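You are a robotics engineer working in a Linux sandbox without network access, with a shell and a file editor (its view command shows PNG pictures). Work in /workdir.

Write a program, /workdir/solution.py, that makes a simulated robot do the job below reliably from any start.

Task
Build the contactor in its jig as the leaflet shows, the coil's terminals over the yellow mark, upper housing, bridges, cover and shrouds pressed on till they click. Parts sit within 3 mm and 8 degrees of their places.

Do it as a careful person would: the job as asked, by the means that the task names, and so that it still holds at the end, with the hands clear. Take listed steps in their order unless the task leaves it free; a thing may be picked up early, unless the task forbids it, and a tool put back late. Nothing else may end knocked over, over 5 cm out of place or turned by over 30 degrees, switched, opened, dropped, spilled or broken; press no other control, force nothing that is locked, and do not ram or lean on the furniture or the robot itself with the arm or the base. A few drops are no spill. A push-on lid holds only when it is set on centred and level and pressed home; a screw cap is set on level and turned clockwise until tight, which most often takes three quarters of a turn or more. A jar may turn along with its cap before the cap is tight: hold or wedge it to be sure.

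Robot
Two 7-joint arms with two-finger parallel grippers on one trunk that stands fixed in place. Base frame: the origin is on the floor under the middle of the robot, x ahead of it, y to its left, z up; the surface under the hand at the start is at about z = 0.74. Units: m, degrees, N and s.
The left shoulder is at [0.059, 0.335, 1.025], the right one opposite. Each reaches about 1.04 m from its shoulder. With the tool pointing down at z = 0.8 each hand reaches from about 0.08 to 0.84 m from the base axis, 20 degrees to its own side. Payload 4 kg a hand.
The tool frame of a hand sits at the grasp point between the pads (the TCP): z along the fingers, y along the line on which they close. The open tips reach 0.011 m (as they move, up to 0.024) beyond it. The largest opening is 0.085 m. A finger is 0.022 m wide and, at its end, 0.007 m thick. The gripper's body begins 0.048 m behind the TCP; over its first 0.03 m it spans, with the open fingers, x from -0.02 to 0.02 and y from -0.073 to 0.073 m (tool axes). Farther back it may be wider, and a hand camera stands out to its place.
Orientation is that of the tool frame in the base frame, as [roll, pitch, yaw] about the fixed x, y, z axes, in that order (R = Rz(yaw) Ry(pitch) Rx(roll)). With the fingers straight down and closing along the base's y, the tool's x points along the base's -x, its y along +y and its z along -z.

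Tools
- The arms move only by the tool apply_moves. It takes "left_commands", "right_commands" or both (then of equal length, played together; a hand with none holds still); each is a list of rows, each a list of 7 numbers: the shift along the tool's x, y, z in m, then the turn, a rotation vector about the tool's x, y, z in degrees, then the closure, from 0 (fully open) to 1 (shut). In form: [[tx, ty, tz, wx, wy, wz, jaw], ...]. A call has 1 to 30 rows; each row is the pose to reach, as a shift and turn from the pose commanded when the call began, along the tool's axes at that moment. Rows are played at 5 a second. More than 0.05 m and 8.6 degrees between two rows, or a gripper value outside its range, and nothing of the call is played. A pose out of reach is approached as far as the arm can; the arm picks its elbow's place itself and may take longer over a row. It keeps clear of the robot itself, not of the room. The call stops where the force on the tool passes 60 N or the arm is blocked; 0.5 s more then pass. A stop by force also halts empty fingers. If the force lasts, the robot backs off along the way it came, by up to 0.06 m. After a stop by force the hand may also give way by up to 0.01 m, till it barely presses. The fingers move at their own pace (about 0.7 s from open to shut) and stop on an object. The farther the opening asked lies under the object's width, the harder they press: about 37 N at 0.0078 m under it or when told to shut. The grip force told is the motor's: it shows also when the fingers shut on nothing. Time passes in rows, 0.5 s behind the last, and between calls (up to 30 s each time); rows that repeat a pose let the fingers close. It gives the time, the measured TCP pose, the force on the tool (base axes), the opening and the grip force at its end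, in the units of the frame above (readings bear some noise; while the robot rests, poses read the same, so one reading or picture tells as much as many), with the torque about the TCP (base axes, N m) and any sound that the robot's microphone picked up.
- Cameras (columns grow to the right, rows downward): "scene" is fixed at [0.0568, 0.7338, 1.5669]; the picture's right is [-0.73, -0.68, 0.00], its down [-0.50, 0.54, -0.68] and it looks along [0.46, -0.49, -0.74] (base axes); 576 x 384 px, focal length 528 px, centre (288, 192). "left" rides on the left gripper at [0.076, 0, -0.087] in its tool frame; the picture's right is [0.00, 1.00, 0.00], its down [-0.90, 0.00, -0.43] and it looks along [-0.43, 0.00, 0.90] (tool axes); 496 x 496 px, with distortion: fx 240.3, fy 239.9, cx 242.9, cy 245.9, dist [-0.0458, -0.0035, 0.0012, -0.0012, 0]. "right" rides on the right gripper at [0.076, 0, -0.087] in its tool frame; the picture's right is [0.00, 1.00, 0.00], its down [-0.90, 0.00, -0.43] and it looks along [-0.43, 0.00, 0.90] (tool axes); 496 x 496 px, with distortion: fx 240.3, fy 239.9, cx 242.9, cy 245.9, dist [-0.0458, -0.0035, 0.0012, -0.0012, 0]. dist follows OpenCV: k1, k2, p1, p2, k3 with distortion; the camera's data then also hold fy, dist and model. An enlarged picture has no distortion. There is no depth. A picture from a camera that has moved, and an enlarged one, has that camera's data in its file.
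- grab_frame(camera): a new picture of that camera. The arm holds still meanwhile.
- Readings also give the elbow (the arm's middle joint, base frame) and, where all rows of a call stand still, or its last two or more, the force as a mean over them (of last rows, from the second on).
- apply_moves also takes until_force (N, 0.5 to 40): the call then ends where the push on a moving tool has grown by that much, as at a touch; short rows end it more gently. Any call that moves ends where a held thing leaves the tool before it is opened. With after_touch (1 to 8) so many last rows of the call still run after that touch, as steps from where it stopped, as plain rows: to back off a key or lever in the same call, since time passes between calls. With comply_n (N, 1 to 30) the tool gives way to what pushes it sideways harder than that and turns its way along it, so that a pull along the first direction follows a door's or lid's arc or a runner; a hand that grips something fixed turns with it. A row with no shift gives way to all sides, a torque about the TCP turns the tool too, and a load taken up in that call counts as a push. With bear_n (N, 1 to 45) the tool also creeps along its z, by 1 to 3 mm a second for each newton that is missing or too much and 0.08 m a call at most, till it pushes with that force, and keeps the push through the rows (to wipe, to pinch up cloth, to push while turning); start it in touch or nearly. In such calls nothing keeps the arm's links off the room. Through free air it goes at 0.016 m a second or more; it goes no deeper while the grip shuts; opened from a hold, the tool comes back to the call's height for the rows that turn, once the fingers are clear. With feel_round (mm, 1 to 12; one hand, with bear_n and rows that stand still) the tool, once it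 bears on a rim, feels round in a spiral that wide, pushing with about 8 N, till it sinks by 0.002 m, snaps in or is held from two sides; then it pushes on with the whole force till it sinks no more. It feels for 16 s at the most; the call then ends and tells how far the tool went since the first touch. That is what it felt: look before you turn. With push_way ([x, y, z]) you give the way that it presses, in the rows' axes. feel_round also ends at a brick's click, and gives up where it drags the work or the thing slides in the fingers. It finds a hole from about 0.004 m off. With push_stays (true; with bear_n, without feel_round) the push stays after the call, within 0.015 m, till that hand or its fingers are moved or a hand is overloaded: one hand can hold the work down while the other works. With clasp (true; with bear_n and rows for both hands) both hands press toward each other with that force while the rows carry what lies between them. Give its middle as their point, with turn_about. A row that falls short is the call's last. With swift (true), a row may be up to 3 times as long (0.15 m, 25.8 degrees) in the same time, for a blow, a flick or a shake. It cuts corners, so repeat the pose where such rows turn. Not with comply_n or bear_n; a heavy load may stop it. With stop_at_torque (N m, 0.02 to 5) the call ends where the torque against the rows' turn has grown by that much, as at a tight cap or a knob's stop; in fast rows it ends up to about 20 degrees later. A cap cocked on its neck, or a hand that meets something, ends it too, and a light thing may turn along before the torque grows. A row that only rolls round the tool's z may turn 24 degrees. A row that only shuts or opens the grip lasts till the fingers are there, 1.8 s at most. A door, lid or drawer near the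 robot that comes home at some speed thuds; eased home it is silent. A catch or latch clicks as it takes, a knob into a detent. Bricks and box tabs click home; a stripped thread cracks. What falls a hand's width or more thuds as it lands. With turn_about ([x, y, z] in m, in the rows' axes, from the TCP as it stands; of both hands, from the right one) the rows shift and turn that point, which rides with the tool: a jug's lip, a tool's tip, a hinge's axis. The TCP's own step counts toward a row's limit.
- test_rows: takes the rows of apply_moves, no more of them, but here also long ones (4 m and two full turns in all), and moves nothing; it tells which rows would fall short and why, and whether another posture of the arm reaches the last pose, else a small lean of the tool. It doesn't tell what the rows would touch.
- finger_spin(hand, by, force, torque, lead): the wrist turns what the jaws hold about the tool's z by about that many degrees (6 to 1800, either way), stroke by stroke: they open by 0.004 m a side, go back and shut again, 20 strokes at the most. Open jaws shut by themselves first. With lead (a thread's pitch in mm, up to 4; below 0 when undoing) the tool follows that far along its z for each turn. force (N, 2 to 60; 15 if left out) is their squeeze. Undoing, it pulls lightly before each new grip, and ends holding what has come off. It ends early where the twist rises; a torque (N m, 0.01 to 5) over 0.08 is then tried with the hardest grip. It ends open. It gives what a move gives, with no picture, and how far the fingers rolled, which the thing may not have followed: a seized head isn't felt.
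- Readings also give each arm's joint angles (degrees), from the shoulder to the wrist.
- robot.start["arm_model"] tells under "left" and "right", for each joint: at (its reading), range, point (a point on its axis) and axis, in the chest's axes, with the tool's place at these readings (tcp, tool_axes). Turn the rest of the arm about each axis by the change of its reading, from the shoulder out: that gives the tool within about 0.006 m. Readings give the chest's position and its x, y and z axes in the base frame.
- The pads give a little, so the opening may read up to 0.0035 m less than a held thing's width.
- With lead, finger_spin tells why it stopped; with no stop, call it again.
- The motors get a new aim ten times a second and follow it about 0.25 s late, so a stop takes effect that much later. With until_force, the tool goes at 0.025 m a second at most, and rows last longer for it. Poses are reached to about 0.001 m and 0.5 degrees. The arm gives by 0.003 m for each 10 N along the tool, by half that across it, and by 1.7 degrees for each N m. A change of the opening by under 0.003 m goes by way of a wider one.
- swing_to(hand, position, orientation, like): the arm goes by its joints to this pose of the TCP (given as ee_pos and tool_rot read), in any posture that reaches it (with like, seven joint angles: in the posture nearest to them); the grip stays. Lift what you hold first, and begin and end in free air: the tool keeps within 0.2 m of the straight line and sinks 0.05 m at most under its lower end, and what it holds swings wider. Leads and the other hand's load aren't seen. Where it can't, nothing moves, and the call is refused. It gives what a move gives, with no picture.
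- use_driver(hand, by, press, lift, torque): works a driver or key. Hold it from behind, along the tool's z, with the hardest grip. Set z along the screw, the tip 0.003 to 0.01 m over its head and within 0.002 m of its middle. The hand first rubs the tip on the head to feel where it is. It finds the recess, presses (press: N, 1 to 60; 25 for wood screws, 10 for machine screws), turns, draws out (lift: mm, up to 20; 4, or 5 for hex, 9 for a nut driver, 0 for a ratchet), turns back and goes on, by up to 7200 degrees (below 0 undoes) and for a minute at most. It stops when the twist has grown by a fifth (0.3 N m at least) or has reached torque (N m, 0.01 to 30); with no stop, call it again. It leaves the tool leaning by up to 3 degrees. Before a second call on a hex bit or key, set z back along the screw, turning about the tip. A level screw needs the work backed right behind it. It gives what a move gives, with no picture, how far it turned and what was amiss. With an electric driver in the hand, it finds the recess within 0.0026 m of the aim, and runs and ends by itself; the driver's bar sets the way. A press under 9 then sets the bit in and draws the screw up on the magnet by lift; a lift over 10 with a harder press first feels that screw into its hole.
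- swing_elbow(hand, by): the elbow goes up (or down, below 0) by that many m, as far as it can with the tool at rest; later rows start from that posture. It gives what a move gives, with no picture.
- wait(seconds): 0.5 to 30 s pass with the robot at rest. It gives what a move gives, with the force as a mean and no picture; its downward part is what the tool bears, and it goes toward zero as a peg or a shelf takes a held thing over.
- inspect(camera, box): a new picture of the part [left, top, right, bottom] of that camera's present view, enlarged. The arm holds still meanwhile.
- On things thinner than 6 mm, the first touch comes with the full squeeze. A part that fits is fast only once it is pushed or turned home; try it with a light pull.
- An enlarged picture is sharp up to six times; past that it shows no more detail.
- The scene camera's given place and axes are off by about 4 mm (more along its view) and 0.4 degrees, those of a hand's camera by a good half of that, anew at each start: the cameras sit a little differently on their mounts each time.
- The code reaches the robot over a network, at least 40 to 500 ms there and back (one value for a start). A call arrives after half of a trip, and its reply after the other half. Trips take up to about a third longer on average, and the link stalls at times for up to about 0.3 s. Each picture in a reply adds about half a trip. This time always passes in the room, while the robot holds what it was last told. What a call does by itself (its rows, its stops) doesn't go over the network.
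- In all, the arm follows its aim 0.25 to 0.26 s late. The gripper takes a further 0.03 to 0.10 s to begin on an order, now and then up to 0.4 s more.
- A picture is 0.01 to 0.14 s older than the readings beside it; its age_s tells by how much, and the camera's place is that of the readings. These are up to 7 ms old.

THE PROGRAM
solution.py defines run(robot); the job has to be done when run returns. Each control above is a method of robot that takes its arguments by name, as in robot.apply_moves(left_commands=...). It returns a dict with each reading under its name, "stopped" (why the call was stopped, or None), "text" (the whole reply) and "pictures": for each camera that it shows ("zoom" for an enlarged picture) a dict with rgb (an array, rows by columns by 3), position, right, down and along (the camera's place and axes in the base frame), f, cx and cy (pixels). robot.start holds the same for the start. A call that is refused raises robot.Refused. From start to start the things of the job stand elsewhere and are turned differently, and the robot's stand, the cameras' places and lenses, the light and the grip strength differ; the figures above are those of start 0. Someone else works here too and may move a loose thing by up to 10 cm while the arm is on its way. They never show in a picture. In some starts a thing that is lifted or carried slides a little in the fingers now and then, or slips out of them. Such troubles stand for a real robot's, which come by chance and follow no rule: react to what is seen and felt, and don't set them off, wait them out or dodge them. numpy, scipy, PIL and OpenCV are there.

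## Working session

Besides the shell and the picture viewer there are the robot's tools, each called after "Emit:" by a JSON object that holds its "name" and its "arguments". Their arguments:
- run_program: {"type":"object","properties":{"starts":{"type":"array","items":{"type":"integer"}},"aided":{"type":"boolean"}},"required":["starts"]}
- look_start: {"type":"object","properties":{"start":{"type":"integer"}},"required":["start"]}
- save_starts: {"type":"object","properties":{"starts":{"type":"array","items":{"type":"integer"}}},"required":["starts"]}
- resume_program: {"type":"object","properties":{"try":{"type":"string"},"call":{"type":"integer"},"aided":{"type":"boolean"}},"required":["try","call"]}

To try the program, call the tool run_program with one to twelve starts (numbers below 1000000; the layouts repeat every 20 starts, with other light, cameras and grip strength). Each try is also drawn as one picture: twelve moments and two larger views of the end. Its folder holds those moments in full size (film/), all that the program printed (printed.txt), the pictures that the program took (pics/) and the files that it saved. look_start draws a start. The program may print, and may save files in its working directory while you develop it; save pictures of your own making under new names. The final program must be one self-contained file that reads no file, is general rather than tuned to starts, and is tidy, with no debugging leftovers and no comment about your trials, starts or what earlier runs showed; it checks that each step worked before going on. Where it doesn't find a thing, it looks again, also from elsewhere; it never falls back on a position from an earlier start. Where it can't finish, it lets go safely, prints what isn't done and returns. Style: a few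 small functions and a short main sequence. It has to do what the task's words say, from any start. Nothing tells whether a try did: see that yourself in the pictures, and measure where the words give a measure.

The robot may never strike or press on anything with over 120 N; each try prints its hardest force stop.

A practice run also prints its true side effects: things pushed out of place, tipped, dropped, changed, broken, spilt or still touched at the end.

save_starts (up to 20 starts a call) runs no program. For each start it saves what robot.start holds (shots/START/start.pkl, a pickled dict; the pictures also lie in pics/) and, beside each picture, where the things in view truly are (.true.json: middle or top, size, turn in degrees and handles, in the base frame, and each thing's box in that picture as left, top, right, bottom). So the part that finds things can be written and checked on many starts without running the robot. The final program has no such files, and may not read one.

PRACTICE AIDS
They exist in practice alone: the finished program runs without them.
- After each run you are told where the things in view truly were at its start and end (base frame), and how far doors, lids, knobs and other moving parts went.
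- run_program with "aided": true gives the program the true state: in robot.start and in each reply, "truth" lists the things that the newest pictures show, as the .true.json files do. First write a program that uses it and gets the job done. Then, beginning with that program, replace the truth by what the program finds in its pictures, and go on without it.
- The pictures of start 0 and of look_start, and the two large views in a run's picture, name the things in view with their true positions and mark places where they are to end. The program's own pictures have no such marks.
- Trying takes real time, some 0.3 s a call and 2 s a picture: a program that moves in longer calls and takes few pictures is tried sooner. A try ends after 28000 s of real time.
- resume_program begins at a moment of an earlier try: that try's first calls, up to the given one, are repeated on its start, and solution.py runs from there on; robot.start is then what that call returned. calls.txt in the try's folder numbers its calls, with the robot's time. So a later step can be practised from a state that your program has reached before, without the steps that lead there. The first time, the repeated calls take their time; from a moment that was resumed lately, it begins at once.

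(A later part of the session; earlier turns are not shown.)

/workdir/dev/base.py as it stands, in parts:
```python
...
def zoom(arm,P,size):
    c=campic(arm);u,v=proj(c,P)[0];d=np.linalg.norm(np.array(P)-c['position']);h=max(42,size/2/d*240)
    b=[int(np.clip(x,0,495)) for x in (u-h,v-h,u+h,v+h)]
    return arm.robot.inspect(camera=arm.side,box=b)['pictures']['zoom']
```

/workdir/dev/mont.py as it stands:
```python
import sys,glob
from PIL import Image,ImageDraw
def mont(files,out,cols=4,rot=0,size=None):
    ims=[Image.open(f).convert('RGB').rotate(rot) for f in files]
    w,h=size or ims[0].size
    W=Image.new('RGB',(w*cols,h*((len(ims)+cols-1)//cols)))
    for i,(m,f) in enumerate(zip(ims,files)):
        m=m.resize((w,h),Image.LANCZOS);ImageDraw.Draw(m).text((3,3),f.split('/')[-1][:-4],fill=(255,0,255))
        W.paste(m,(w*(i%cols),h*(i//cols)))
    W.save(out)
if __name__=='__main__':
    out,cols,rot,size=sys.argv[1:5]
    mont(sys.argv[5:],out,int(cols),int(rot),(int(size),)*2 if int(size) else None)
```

Emit:
{"name": "run_program", "arguments": {"starts": [0], "aided": true}}

```text
start 0: the program ran to its end; ended at 169 s after 112 calls; force stops 0; side effects: none; picture: runs/005_start0/film.png
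truly, at the start (base frame, m): magnet core middle [0.689, 0.266, 0.763], turned 168.0 degrees; blue bobbin middle [0.406, 0.173, 0.756], turned -59.0 degrees; return spring middle [0.572, 0.586, 0.746], turned -179.0 degrees; red armature middle [0.365, 0.346, 0.766], turned -141.0 degrees; fixed contact middle [0.497, 0.182, 0.747], turned 140.0 degrees; fixed contact middle [0.388, -0.222, 0.747], turned -161.0 degrees; fixed contact middle [0.516, -0.324, 0.747], turned 144.0 degrees; fixed contact middle [0.697, 0.051, 0.747], turned 41.0 degrees; fixed contact middle [0.652, -0.216, 0.755], turned -167.0 degrees; fixed contact middle [0.432, 0.005, 0.755], turned 98.0 degrees; upper housing middle [0.574, 0.275, 0.768], turned 141.0 degrees; contact bridge middle [0.569, -0.228, 0.755], turned -36.0 degrees; contact bridge middle [0.46, 0.108, 0.747], turned 12.0 degrees; contact bridge middle [0.536, -0.007, 0.751], turned 144.0 degrees; arc cover middle [0.622, 0.518, 0.757], turned 9.0 degrees; terminal shroud middle [0.628, -0.02, 0.755], turned -26.0 degrees
truly, at the end (base frame, m): magnet core middle [0.689, 0.266, 0.763], turned 168.0 degrees; blue bobbin middle [0.406, 0.173, 0.756], turned -59.0 degrees; return spring middle [0.572, 0.586, 0.746], turned -179.0 degrees; red armature middle [0.365, 0.346, 0.766], turned -141.0 degrees; fixed contact middle [0.497, 0.182, 0.747], turned 140.0 degrees; fixed contact middle [0.388, -0.222, 0.747], turned -161.0 degrees; fixed contact middle [0.516, -0.324, 0.747], turned 144.0 degrees; fixed contact middle [0.697, 0.051, 0.747], turned 41.0 degrees; fixed contact middle [0.652, -0.216, 0.755], turned -167.0 degrees; fixed contact middle [0.432, 0.005, 0.755], turned 98.0 degrees; upper housing middle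 [0.574, 0.275, 0.768], turned 141.0 degrees; contact bridge middle [0.569, -0.228, 0.755], turned -36.0 degrees; contact bridge middle [0.46, 0.108, 0.747], turned 12.0 degrees; contact bridge middle [0.536, -0.007, 0.751], turned 144.0 degrees; arc cover middle [0.622, 0.518, 0.757], turned 9.0 degrees; terminal shroud middle [0.628, -0.02, 0.755], turned -26.0 degrees
0 [0.0003 0.0021 0.0012] None [82.0, 58.3, 82.3, 122.2, 145.3, -54.4, -71.9]
armature 180 30 [-0.0003 -0.0002  0.    ] None [36.2, 70.9, 83.1, 90.0, 133.0, -102.3, -127.7]
armature 270 30 [0.0007 0.0005 0.    ] None [10.6, 65.4, 87.4, 118.3, 118.5, -105.7, -165.2]
cover 270 0 [-0.2051 -0.0255  0.0474] None [17.0, 66.5, 101.9, 107.7, 117.5, -117.4, -175.3]
cover 270 30 [-0.1994 -0.1581  0.0743] None [15.6, 66.9, 100.7, 106.5, 116.5, -117.4, -175.5]
cover 180 15 [-0.0005 -0.0004  0.0004] None [-3.4, 75.2, 73.0, 27.1, 119.7, -108.3, -149.1]
cover 90 30 [ 0.0002 -0.0005 -0.0004] None [36.5, 70.0, 76.8, 81.0, 137.3, -63.0, -57.4]
cover 0 30 [0.0002 0.0004 0.0003] None [-44.0, 35.5, -21.5, 115.4, 158.7, -4.6, 49.9]
spring 0 0 [-0.0002 -0.0004 -0.0002] None [-17.3, 54.7, 15.9, 54.7, 166.1, -71.9, 31.3]
spring 0 30 [ 0.0024  0.0001 -0.0003] None [-55.1, 36.7, -20.2, 115.7, 131.1, -9.4, 88.2]
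spring 90 30 [-0.0007 -0.      0.001 ] None [-13.1, 45.7, -14.4, 91.5, 51.8, 55.1, 57.7]
spring 180 15 [-0.0006 -0.0004  0.0001] None [-24.4, 63.9, -7.8, 39.5, 12.2, 91.3, 18.7]
spring 270 30 [-0.0011  0.0002 -0.0001] None [-45.0, 69.8, -7.7, 34.6, -15.2, 96.2, -47.9]
contact 270 0 [ 0.0015 -0.0002  0.0034] None [24.9, 35.7, -2.9, 92.6, 1.8, 51.7, -118.6]
contact 270 30 [ 0.0013 -0.0001 -0.0016] None [-26.2, 42.2, -25.9, 105.2, -19.2, 40.8, -68.6]
contact 180 30 [-0.0003  0.0007  0.0006] None [2.6, 66.9, -30.3, 46.8, 16.5, 98.9, -24.7]
contact 90 30 [-0.0002 -0.0008  0.0001] None [21.1, 57.0, -37.8, 77.0, 49.2, 86.4, 21.0]
contact 0 30 [ 0.0002  0.0009 -0.0003] None [-2.0, 37.3, -49.5, 138.1, 105.8, 46.1, 45.3]
bridge 0 0 [-0.001   0.0002  0.0002] None [-6.6, 56.6, -64.1, 84.2, 52.1, 72.2, 116.6]
bridge 0 30 [ 0.001   0.     -0.0006] None [15.7, 38.1, -47.9, 134.0, 95.7, 50.6, 40.3]
bridge 90 30 [-0.0003 -0.      0.0004] None [31.3, 58.2, -34.7, 71.2, 44.0, 88.6, 18.1]
bridge 180 30 [-0.0006  0.0007  0.0017] None [10.1, 63.9, -26.0, 52.3, 9.6, 94.1, -29.8]
bridge 270 30 [-0.0009 -0.0006  0.0006] None [-17.1, 38.2, -25.0, 114.2, -28.7, 32.2, -68.2]
shroud 270 0 [ 0.0008 -0.0023  0.0012] None [36.9, 71.0, 0.0, 15.8, 0.0, 93.1, -126.9]
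shroud 270 30 [0.0004 0.0038 0.0025] None [1.6, 53.2, -21.7, 74.1, -15.9, 48.2, -94.2]
shroud 180 15 [-0.0146  0.0217 -0.0072] None [21.0, 80.8, -19.5, 2.3, 1.7, 106.6, -54.0]
shroud 90 30 [0.0245 0.0855 0.0065] None [21.1, 80.9, -19.4, 2.2, 1.8, 106.9, -53.1]
shroud 0 30 [-0.0007 -0.0007 -0.0002] None [82.0, 60.0, 67.8, 97.0, -62.5, 37.2, -175.4]
```

```bash
cd /workdir; head -c 1500 runs/005_start0/printed.txt; echo; F=($(ls runs/005_start0/pics/*zoom.png)); python3 dev/mont.py pics/m.png 5 0 400 ${F[@]:10:20};python3 dev/mont.py pics/m2.png 5 0 400 ${F[@]:30:20}
```

```text
{'stopped': None, 'text': 'left hand would fall short: row 2, 3 (row 2: joint 4, 7 at its end (1 is at the shoulder); short by 0.214 m and 0.0 degrees; another posture of the arm reaches the last pose)', 'left hand would fall short': 'row 2, 3 (row 2: joint 4, 7 at its end (1 is at the shoulder); short by 0.214 m and 0.0 degrees; another posture of the arm reaches the last pose)', 'truth': [{'name': 'magnet core', 'centre': [0.689, 0.266, 0.763], 'size': [0.052, 0.014, 0.03], 'yaw': 168.0, 'tilt': 0, 'foot_top_z': [0.748, 0.778]}, {'name': 'blue bobbin', 'centre': [0.406, 0.173, 0.756], 'size': [0.036, 0.045, 0.033], 'yaw': -59.0, 'tilt': 0, 'foot_top_z': [0.74, 0.773]}, {'name': 'return spring', 'centre': [0.572, 0.586, 0.746], 'size': [0.025, 0.025, 0.012], 'yaw': -179.0, 'tilt': 0, 'foot_top_z': [0.74, 0.752]}, {'name': 'red armature', 'centre': [0.365, 0.346, 0.766], 'size': [0.052, 0.046, 0.053], 'yaw': -141.0, 'tilt': 0, 'foot_top_z': [0.74, 0.793]}, {'name': 'fixed contact', 'centre': [0.497, 0.182, 0.747], 'size': [0.03, 0.013, 0.015], 'yaw': 140.0, 'tilt': 0, 'foot_top_z': [0.74, 0.755]}, {'name': 'fixed contact', 'centre': [0.388, -0.222, 0.747], 'size': [0.03, 0.013, 0.015], 'yaw': -161.0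, 'tilt': 0, 'foot_top_z': [0.74, 0.755]}, {'name': 'fixed contact', 'centre': [0.516, -0.324, 0.747], 'size': [0.03, 0.013, 0.015], 'yaw': 144.0, 'tilt': 0, 'foot_top_z': [0.74, 0.755]}, {'name': 'fixed contact', 'centre': [0.697, 0.051, 0.747], 'size': [0.03, 0.013, 0.015], 'yaw'
```

View /workdir/pics/m.png

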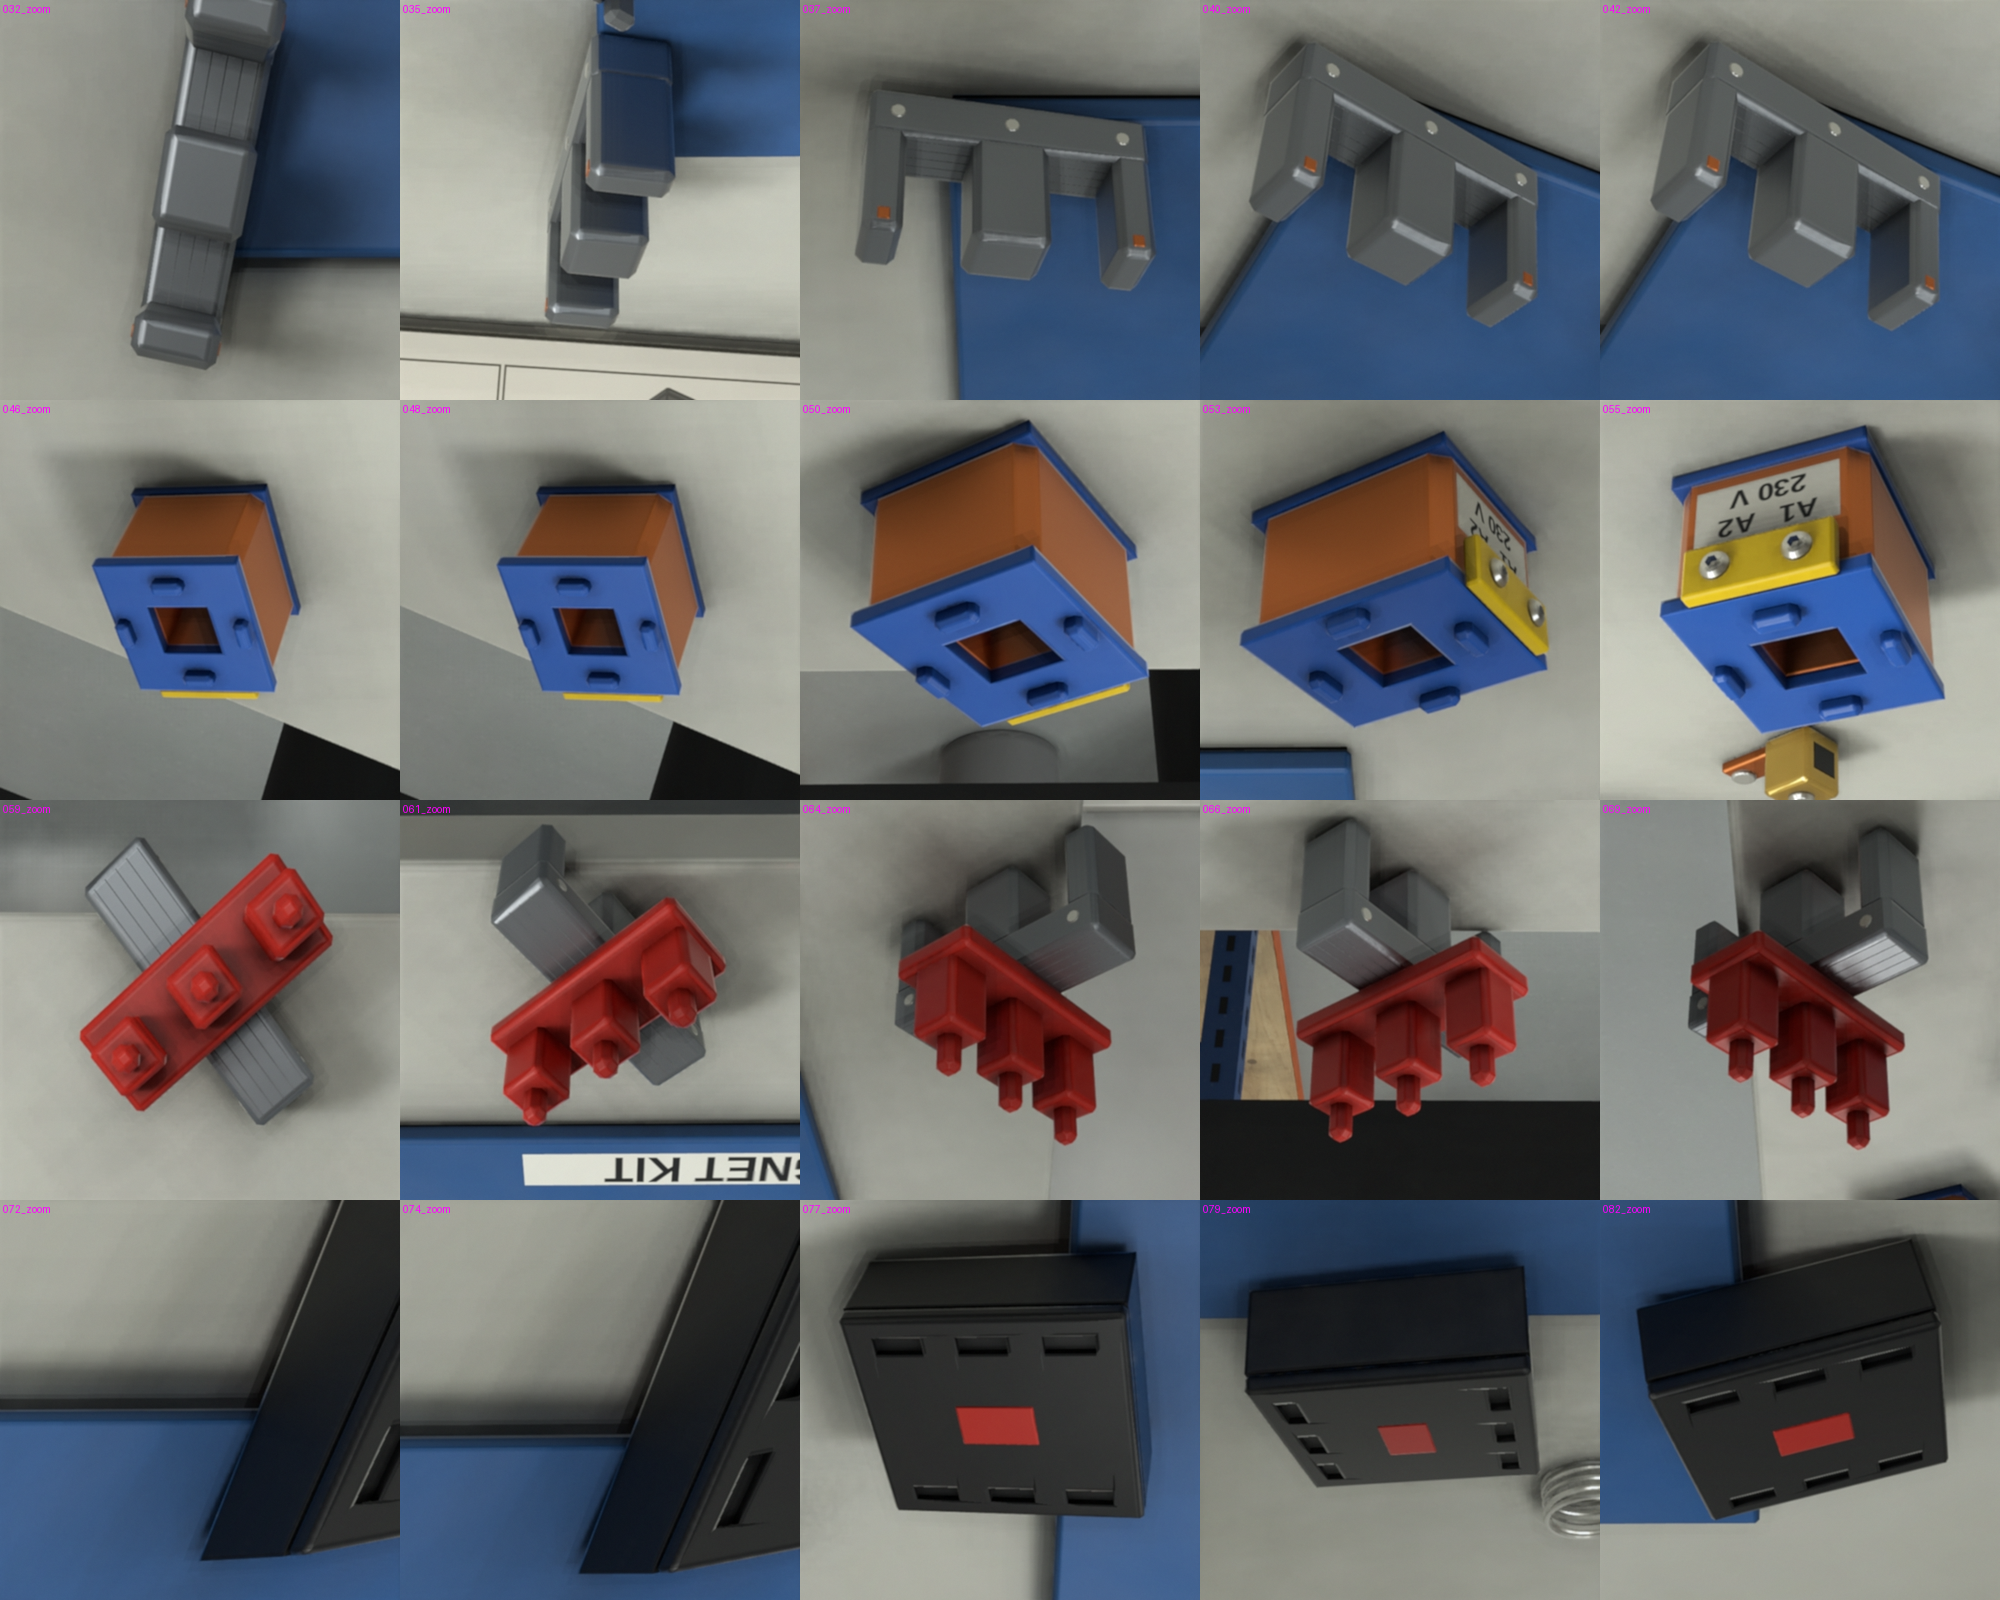

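View /workdir/pics/m2.png

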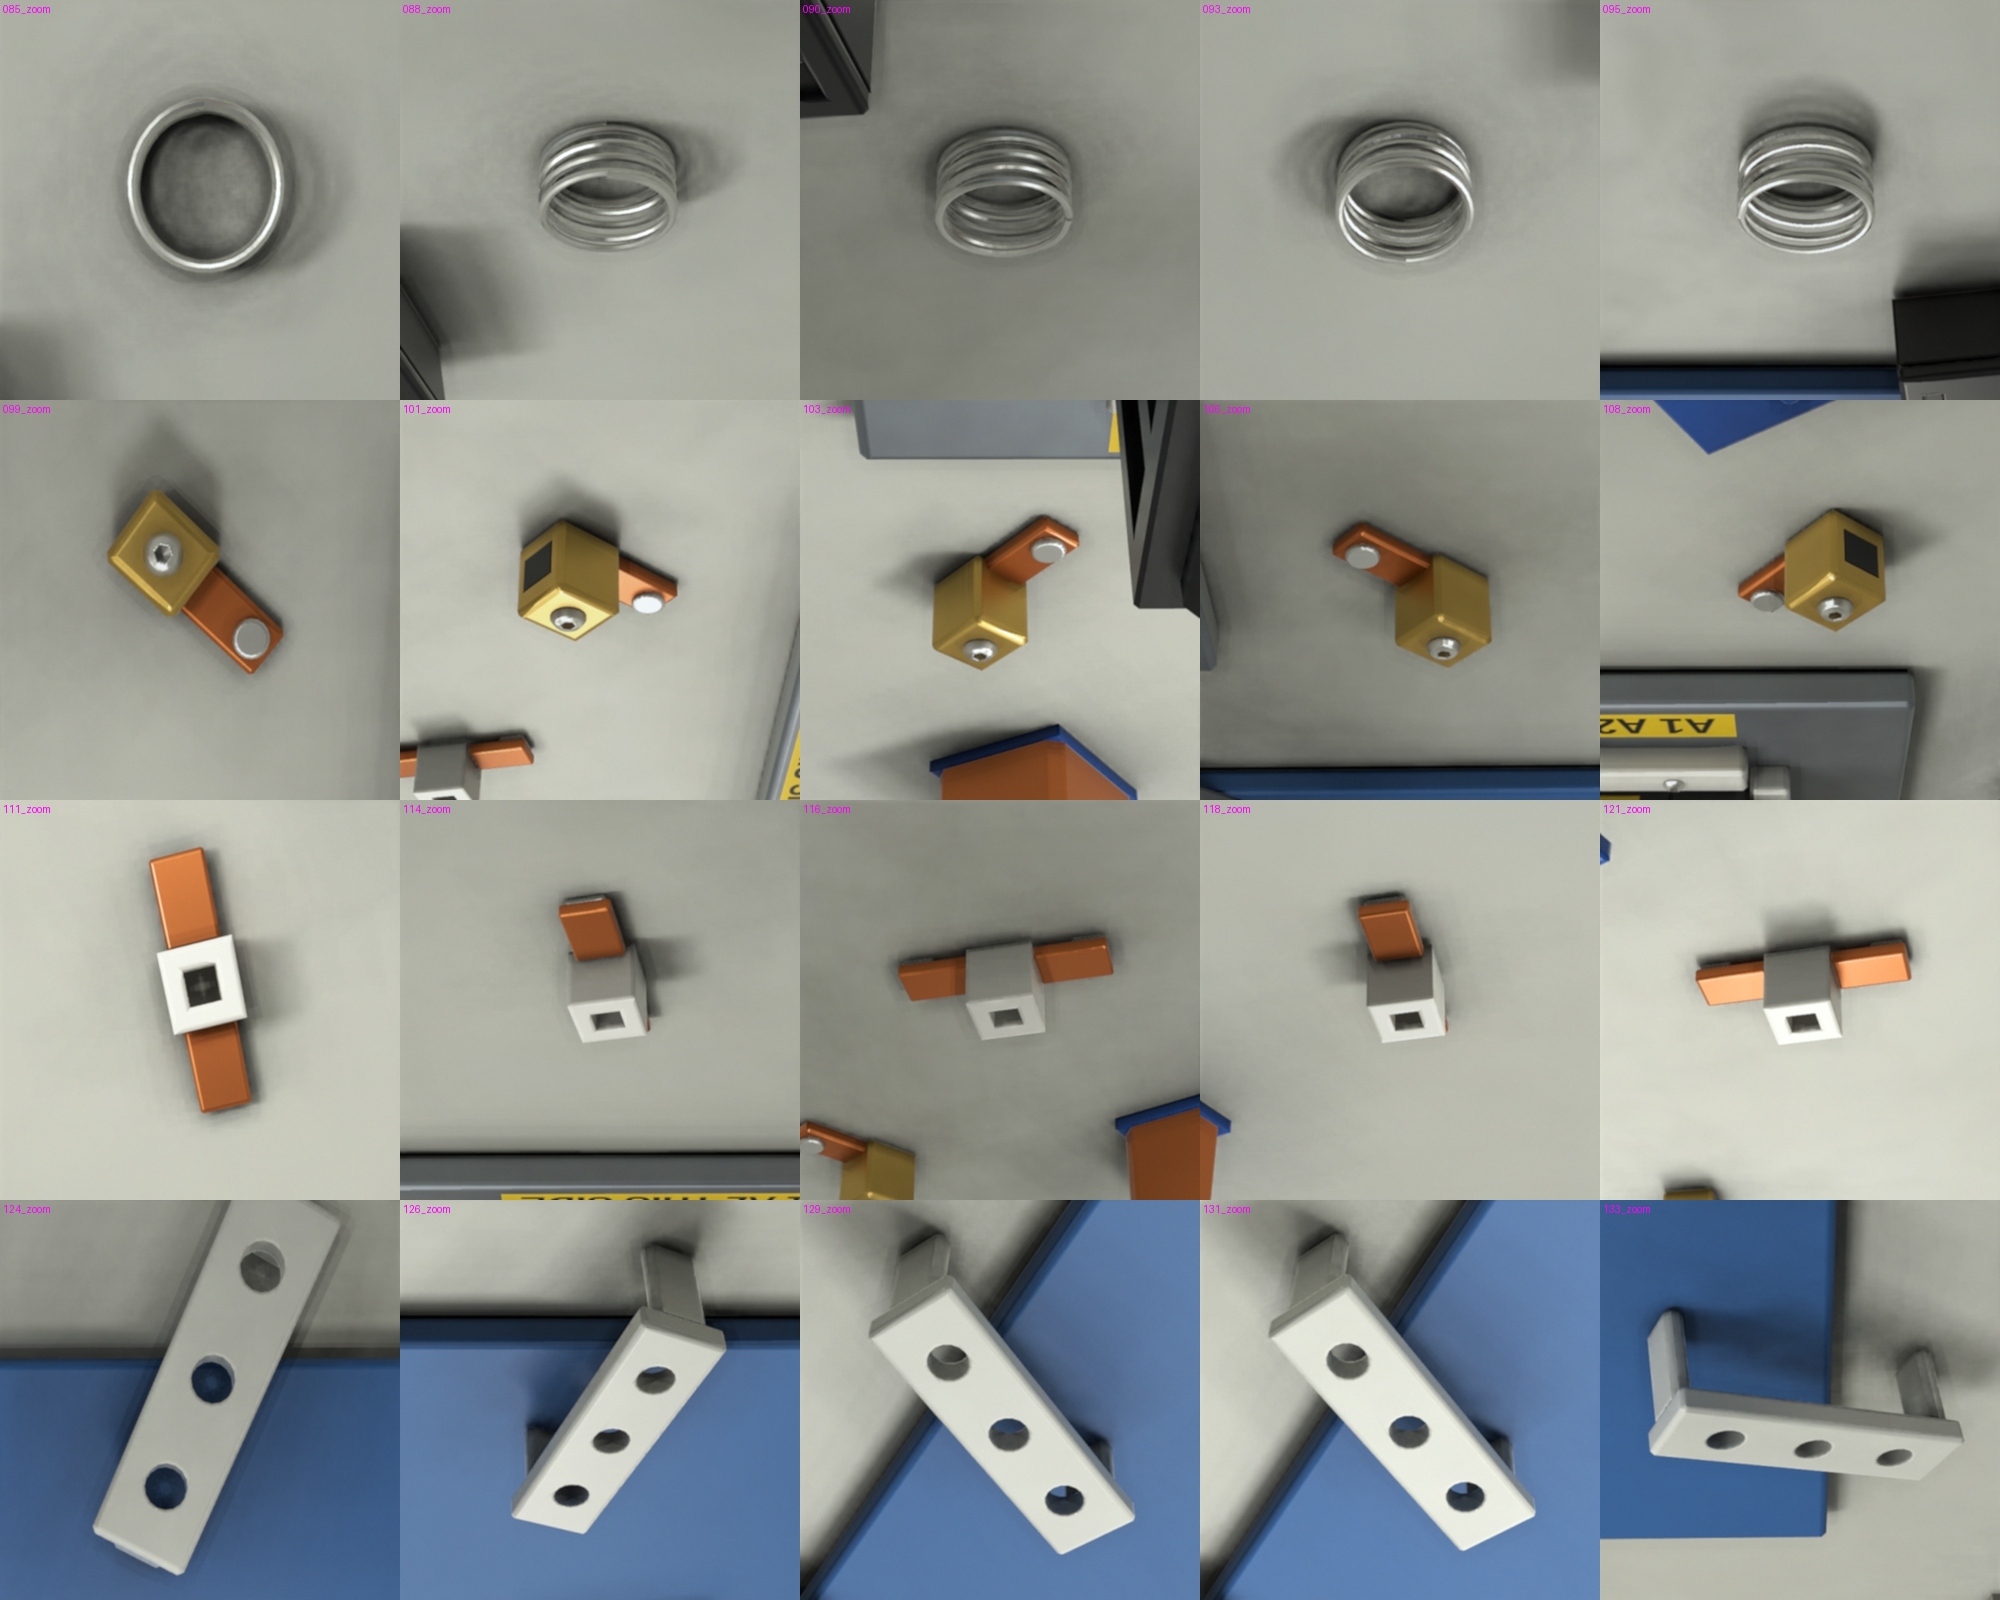

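```bash
cd /workdir; cat > dev/tools.py <<'E'
import json,glob,numpy as np,cv2,sys
from PIL import Image
from scipy.spatial.transform import Rotation as Rot
def load(f):
    d={k:(np.array(v) if isinstance(v,list) else v) for k,v in json.load(open(f[:-4]+'.json')).items()}
    d['rgb']=np.array(Image.open(f).convert('RGB'));d['file']=f;return d
def rpy(r): return Rot.from_euler('xyz',r,degrees=True).as_matrix()
E
python3 - <<'E'
import sys;sys.path.insert(0,'dev')
from tools import *
log=json.load(open('runs/005_start0/log.json'));F=sorted(glob.glob('runs/005_start0/pics/*zoom.png'))
A=[];B=[]
for l,f in zip(log,F):
    p=load(f);R=rpy(l['r']);C=np.c_[p['right'],p['down'],p['along']]
    A.append(R.T@(p['position']-l['p']));B.append(R.T@C)
A=np.array(A);B=np.array(B);print(A.mean(0),A.std(0));print(B.mean(0),B.std(0))
import pickle
for s in range(6):
    d=pickle.load(open(f'shots/{s}/start.pkl','rb'))
    for h in ('left','right'):
        p=d['pictures'][h];R=rpy(d[h+'_tool_rot']);C=np.c_[p['right'],p['down'],p['along']]
        print(s,h,(R.T@(p['position']-d[h+'_ee_pos'])).round(4),(R.T@C)[:,2].round(4),p['f'],p['fy'],p['cx'],p['cy'],p['dist'],d[h+'_joint angles'])
print({k:v for k,v in load(F[0]).items() if k!='rgb'})
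E
```

```text
[ 7.60056750e-02  6.39568787e-05 -8.64432900e-02] [0.00073667 0.00082637 0.0003684 ]
[[ 6.10172637e-04 -9.02665552e-01 -4.30320204e-01]
 [ 1.00000568e+00  4.44020862e-04  4.97309981e-04]
 [-2.42635452e-04 -4.30316143e-01  9.02675605e-01]] [[7.48510580e-04 4.53702053e-04 9.45693084e-04]
 [1.79117224e-05 9.56049568e-04 8.39651184e-04]
 [1.04983784e-03 9.49663589e-04 4.60123202e-04]]
0 left [ 0.0763  0.001  -0.0861] [-4.303e-01 -2.000e-04  9.027e-01] 240.3 239.9 242.9 245.9 [-0.0458 -0.0035  0.0012 -0.0012  0.    ] [-13.1, 17.6, -29.7, 85.3, 8.6, 79.4, 163.1]
0 right [ 0.0756  0.0008 -0.0866] [-4.297e-01 -8.000e-04  9.030e-01] 240.3 239.9 242.9 245.9 [-0.0458 -0.0035  0.0012 -0.0012  0.    ] [10.9, 20.7, -27.8, 78.0, 9.6, 83.6, 141.8]
1 left [ 0.0753  0.001  -0.0862] [-4.301e-01  2.000e-04  9.027e-01] 240.3 239.9 242.9 245.9 [-0.0458 -0.0035  0.0012 -0.0012  0.    ] [-0.4, 17.6, -35.8, 83.2, 10.3, 82.4, 144.5]
1 right [ 0.0749  0.0003 -0.0865] [-4.307e-01  1.000e-04  9.025e-01] 240.3 239.9 242.9 245.9 [-0.0458 -0.0035  0.0012 -0.0012  0.    ] [-51.9, 35.0, -90.8, 90.1, 35.0, 90.4, 141.2]
2 left [ 0.0749  0.0009 -0.0864] [-4.308e-01 -9.000e-04  9.024e-01] 240.3 239.9 242.9 245.9 [-0.0458 -0.0035  0.0012 -0.0012  0.    ] [16.0, 22.1, -22.9, 78.1, 8.5, 81.4, 141.3]
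2 right [ 0.0753  0.0003 -0.0865] [-4.318e-01 -8.000e-04  9.019e-01] 240.3 239.9 242.9 245.9 [-0.0458 -0.0035  0.0012 -0.0012  0.    ] [-34.6, 33.5, -75.2, 84.8, 32.3, 86.2, 139.8]
3 left [ 0.0748 -0.0003 -0.0864] [-4.306e-01  3.000e-04  9.026e-01] 240.3 239.9 242.9 245.9 [-0.0458 -0.0035  0.0012 -0.0012  0.    ] [42.0, 21.8, -6.7, 81.0, 2.6, 77.4, 131.1]
3 right [ 0.0754 -0.0005 -0.0864] [-0.4298 -0.0011  0.9029] 240.3 239.9 242.9 245.9 [-0.0458 -0.0035  0.0012 -0.0012  0.    ] [46.1, 19.8, 82.3, 88.7, -19.6, 88.5, -143.7]
4 left [ 0.0752  0.001  -0.0863] [-4.314e-01 -8.000e-04  9.021e-01] 240.3 239.9 242.9 245.9 [-0.0458 -0.0035  0.0012 -0.0012  0.    ] [8.9, 19.7, -29.3, 76.0, 9.5, 86.7, 142.7]
4 right [ 0.0749  0.0004 -0.0867] [-4.308e-01 -7.000e-04  9.025e-01] 240.3 239.9 242.9 245.9 [-0.0458 -0.0035  0.0012 -0.0012  0.    ] [-44.1, 32.1, -84.6, 81.9, 32.0, 93.9, 142.9]
5 left [ 0.0752  0.001  -0.0864] [-4.303e-01  5.000e-04  9.027e-01] 240.3 239.9 242.9 245.9 [-0.0458 -0.0035  0.0012 -0.0012  0.    ] [-1.7, 32.7, -41.6, 73.4, 21.3, 81.5, 141.6]
5 right [ 0.0753  0.0008 -0.0865] [-0.4297  0.      0.903 ] 240.3 239.9 242.9 245.9 [-0.0458 -0.0035  0.0012 -0.0012  0.    ] [-36.8, 35.4, -76.9, 89.4, 34.7, 82.9, 137.9]
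{'position': array([0.5885, 0.1226, 0.9643]), 'right': array([-0.001 ,  1.    , -0.0041]), 'down': array([0.9027, 0.0028, 0.4301]), 'along': array([ 0.4301, -0.0033, -0.9027]), 'f': 545.1, 'cx': 241.5, 'cy': 525.1, 'age_s': 0.031, 'file': 'runs/005_start0/pics/006_zoom.png'}
```

```bash
cd /workdir; python3 - <<'E'
import sys;sys.path.insert(0,'dev')
from tools import *
np.set_printoptions(precision=2,suppress=True,linewidth=150)
log=json.load(open('runs/005_start0/log.json'));F=sorted(glob.glob('runs/005_start0/pics/*zoom.png'))
M=np.array([[0,-0.90267,-0.43032],[1,0,0],[0,-0.43032,0.90267]])
rows=[];rhs=[]
for l,f in zip(log,F):
    p=load(f);R=rpy(l['r']);C=np.c_[p['right'],p['down'],p['along']]
    d=p['position']-l['p']-R@[0.076,0,-0.0865]
    rows.append(np.c_[R,np.eye(3)]);rhs.append(d)
    if len(rows)<26: print(l['name'],l['p'],l['r'],'base',d*1000,'tool',R.T@d*1000,Rot.from_matrix(C@M.T@R.T).as_rotvec(degrees=True))
A=np.vstack(rows);b=np.hstack(rhs);x=np.linalg.lstsq(A,b,rcond=None)[0];print(x*1000,(A@x-b).reshape(-1,3).std(0)*1000)
E
```

```text
base [0.6649, 0.1215, 0.878] [-179.8, 0.0, 180.0] base [-0.4  0.8 -0.2] tool [0.4 0.8 0.2] [-0.04  0.01  0.06]
base [0.5233, 0.1215, 0.8481] [179.9, 30.1, 179.9] base [-0.77  0.96 -0.12] tool [ 0.73  0.96 -0.28] [-0.04  0.01  0.13]
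base [0.5887, 0.0616, 0.8457] [-179.9, 29.9, -89.7] base [-1.02  0.7  -0.2 ] tool [-0.51  1.02  0.53] [-0.03  0.01  0.  ]
base [0.6296, 0.1224, 0.8604] [-179.8, 15.2, 0.0] base [-1.22  0.8   0.15] tool [-1.22 -0.8   0.18] [-0.02 -0.01 -0.03]
base [0.587, 0.1871, 0.8461] [-180.0, 30.1, 89.8] base [-0.38  0.97  0.18] tool [ 0.75 -0.38 -0.64] [-0.1   0.04  0.01]
housing [0.574, 0.1995, 0.8809] [-179.8, -0.1, 90.0] base [-0.5   0.75 -0.03] tool [ 0.75 -0.5   0.04] [-0.11  0.04  0.08]
housing [0.5745, 0.3372, 0.8508] [179.8, 30.4, 89.9] base [-0.49  0.78 -0.05] tool [ 0.69 -0.49 -0.35] [-0.05  0.04  0.01]
housing [0.6135, 0.2757, 0.8631] [-179.8, 14.7, -0.1] base [-1.06  0.67 -0.08] tool [-1.01 -0.67  0.35] [-0.07  0.03  0.03]
housing [0.5753, 0.2105, 0.8492] [179.6, 29.9, -90.2] base [-0.82  0.9  -0.2 ] tool [-0.68  0.82  0.63] [-0.04  0.04  0.09]
housing [0.5092, 0.2762, 0.85] [179.9, 30.1, 180.0] base [-0.77  0.95 -0.32] tool [ 0.83  0.95 -0.11] [-0.06  0.02  0.1 ]
core [0.7659, 0.2673, 0.8743] [179.9, 0.1, -179.8] base [-0.35  0.82  0.13] tool [ 0.35  0.82 -0.13] [-0.07 -0.03  0.05]
core [0.6246, 0.2679, 0.8463] [-180.0, 29.8, 179.7] base [-0.76  1.13 -0.09] tool [ 0.71  1.13 -0.3 ] [-0.07  0.03  0.03]
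core [0.6911, 0.2009, 0.8439] [-179.9, 30.0, -89.7] base [-0.82  1.27  0.09] tool [-1.15  0.81  0.56] [-0.03  0.03 -0.01]
core [0.7015, 0.2202, 0.8483] [-176.8, 25.8, -62.3] base [-0.8   0.91  0.12] tool [-1.11  0.31  0.39] [-0.07  0.03  0.01]
core [0.7004, 0.2214, 0.8484] [-176.8, 25.7, -61.3] base [-0.84  0.94 -0.26] tool [-0.99  0.33  0.75] [-0.04  0.04  0.03]
bobbin [0.5365, 0.1564, 0.8812] [-169.0, 8.8, 22.9] base [-0.77  0.82  0.62] tool [-0.48 -1.15 -0.34] [-0.19  0.02  0.03]
bobbin [0.5325, 0.1588, 0.8797] [-169.6, 8.7, 24.3] base [-0.62  0.92 -0.2 ] tool [-0.16 -1.04  0.42] [-0.05  0.05  0.01]
bobbin [0.4709, 0.1742, 0.8388] [179.8, 30.1, -0.1] base [-0.73  1.09  0.18] tool [-0.73 -1.09  0.21] [-0.09 -0.01  0.04]
bobbin [0.4044, 0.108, 0.8382] [179.9, 30.0, -90.1] base [-0.46  0.97 -0.01] tool [-0.83  0.46  0.49] [-0.05  0.04  0.08]
bobbin [0.3504, 0.1651, 0.8372] [179.9, 30.1, -169.3] base [-0.59  0.91 -0.02] tool [ 0.37  1.01 -0.19] [-0.1   0.    0.05]
armature [0.4407, 0.3459, 0.8794] [-179.9, -0.2, -179.7] base [-0.5   0.85 -0.36] tool [0.5  0.85 0.36] [-0.03  0.05  0.05]
armature [0.3616, 0.3455, 0.8604] [179.8, 16.5, -180.0] base [-0.16  0.7  -0.35] tool [0.26 0.7  0.29] [-0.02  0.06  0.03]
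armature [0.3653, 0.2844, 0.8489] [-179.9, 30.0, -90.2] base [-0.47  1.27  0.19] tool [-1.19  0.47  0.47] [-0.1   0.03  0.06]
armature [0.4284, 0.3458, 0.8477] [-179.7, 30.2, 0.5] base [-0.4   1.1   0.07] tool [-0.37 -1.1   0.14] [-0.1   0.01  0.08]
armature [0.3657, 0.4102, 0.8477] [179.9, 30.1, 90.0] base [-0.45  1.27 -0.22] tool [ 1.21 -0.45 -0.45] [-0.08  0.07 -0.01]
[-0.28  0.05 -0.45 -0.64  0.95 -0.54] [0.18 0.17 0.19]
```

```bash
cd /workdir; cat >> dev/tools.py <<'E'
def proj(pic,P):
    P=np.asarray(P)-pic['position'];z=P@pic['along'];x=P@pic['right']/z;y=P@pic['down']/z
    return np.stack([pic['cx']+pic['f']*x,pic['cy']+pic['f']*y],-1)
def rect(pic,o,u,v,hu,hv,s=8,grid=10,gamma=0.6):
    """plane through o (m) with axes u (right), v (up); half sizes in mm; s px/mm"""
    a=(np.arange(int(2*hu*s))+.5)/s-hu;b=hv-(np.arange(int(2*hv*s))+.5)/s
    P=np.array(o)+(a[None,:,None]*np.array(u)+b[:,None,None]*np.array(v))/1000
    q=proj(pic,P).astype(np.float32);im=cv2.remap(pic['rgb'],q[...,0],q[...,1],cv2.INTER_CUBIC)
    im=(255*(im/255.)**gamma).astype(np.uint8)
    for t in range(-int(hu//grid)*grid,int(hu)+1,grid):
        x=int((t+hu)*s);cv2.putText(im,str(t),(x+1,10),0,0.35,(255,0,255),1)
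        for w in range(-int(hv//grid)*grid,int(hv)+1,grid):
            y=int((hv-w)*s);cv2.drawMarker(im,(x,y),(0,255,0),0,5);cv2.putText(im,str(w),(1,y-1),0,0.35,(255,0,255),1)
    return im
def save(ims,f='pics/m.png',cols=None):
    cols=cols or len(ims);h=max(i.shape[0] for i in ims);w=max(i.shape[1] for i in ims)
    W=np.zeros((h*((len(ims)+cols-1)//cols),w*cols,3),np.uint8)
    for k,i in enumerate(ims): W[h*(k//cols):h*(k//cols)+i.shape[0],w*(k%cols):w*(k%cols)+i.shape[1]]=i
    Image.fromarray(W).save(f)
E
python3 - <<'E'
import sys;sys.path.insert(0,'dev')
from tools import *
F=sorted(glob.glob('runs/005_start0/pics/*zoom.png'))
u=np.array([0,-1,0.]);v=np.array([1.,0,0]);z=np.array([0,0,1.])
o=np.array([0.5875,0.1255,0.752])
P=[load(f) for f in F[:5]]
save([rect(P[0],o,u,v,85,55,5),rect(P[0],o+z*0.045,u,v,60,38,7),rect(P[1],o-v*0.028,u,z,60,55,6),rect(P[2],o+u*0.044,v,z,60,55,6)],cols=2)
E
```

```text
(no output)
```

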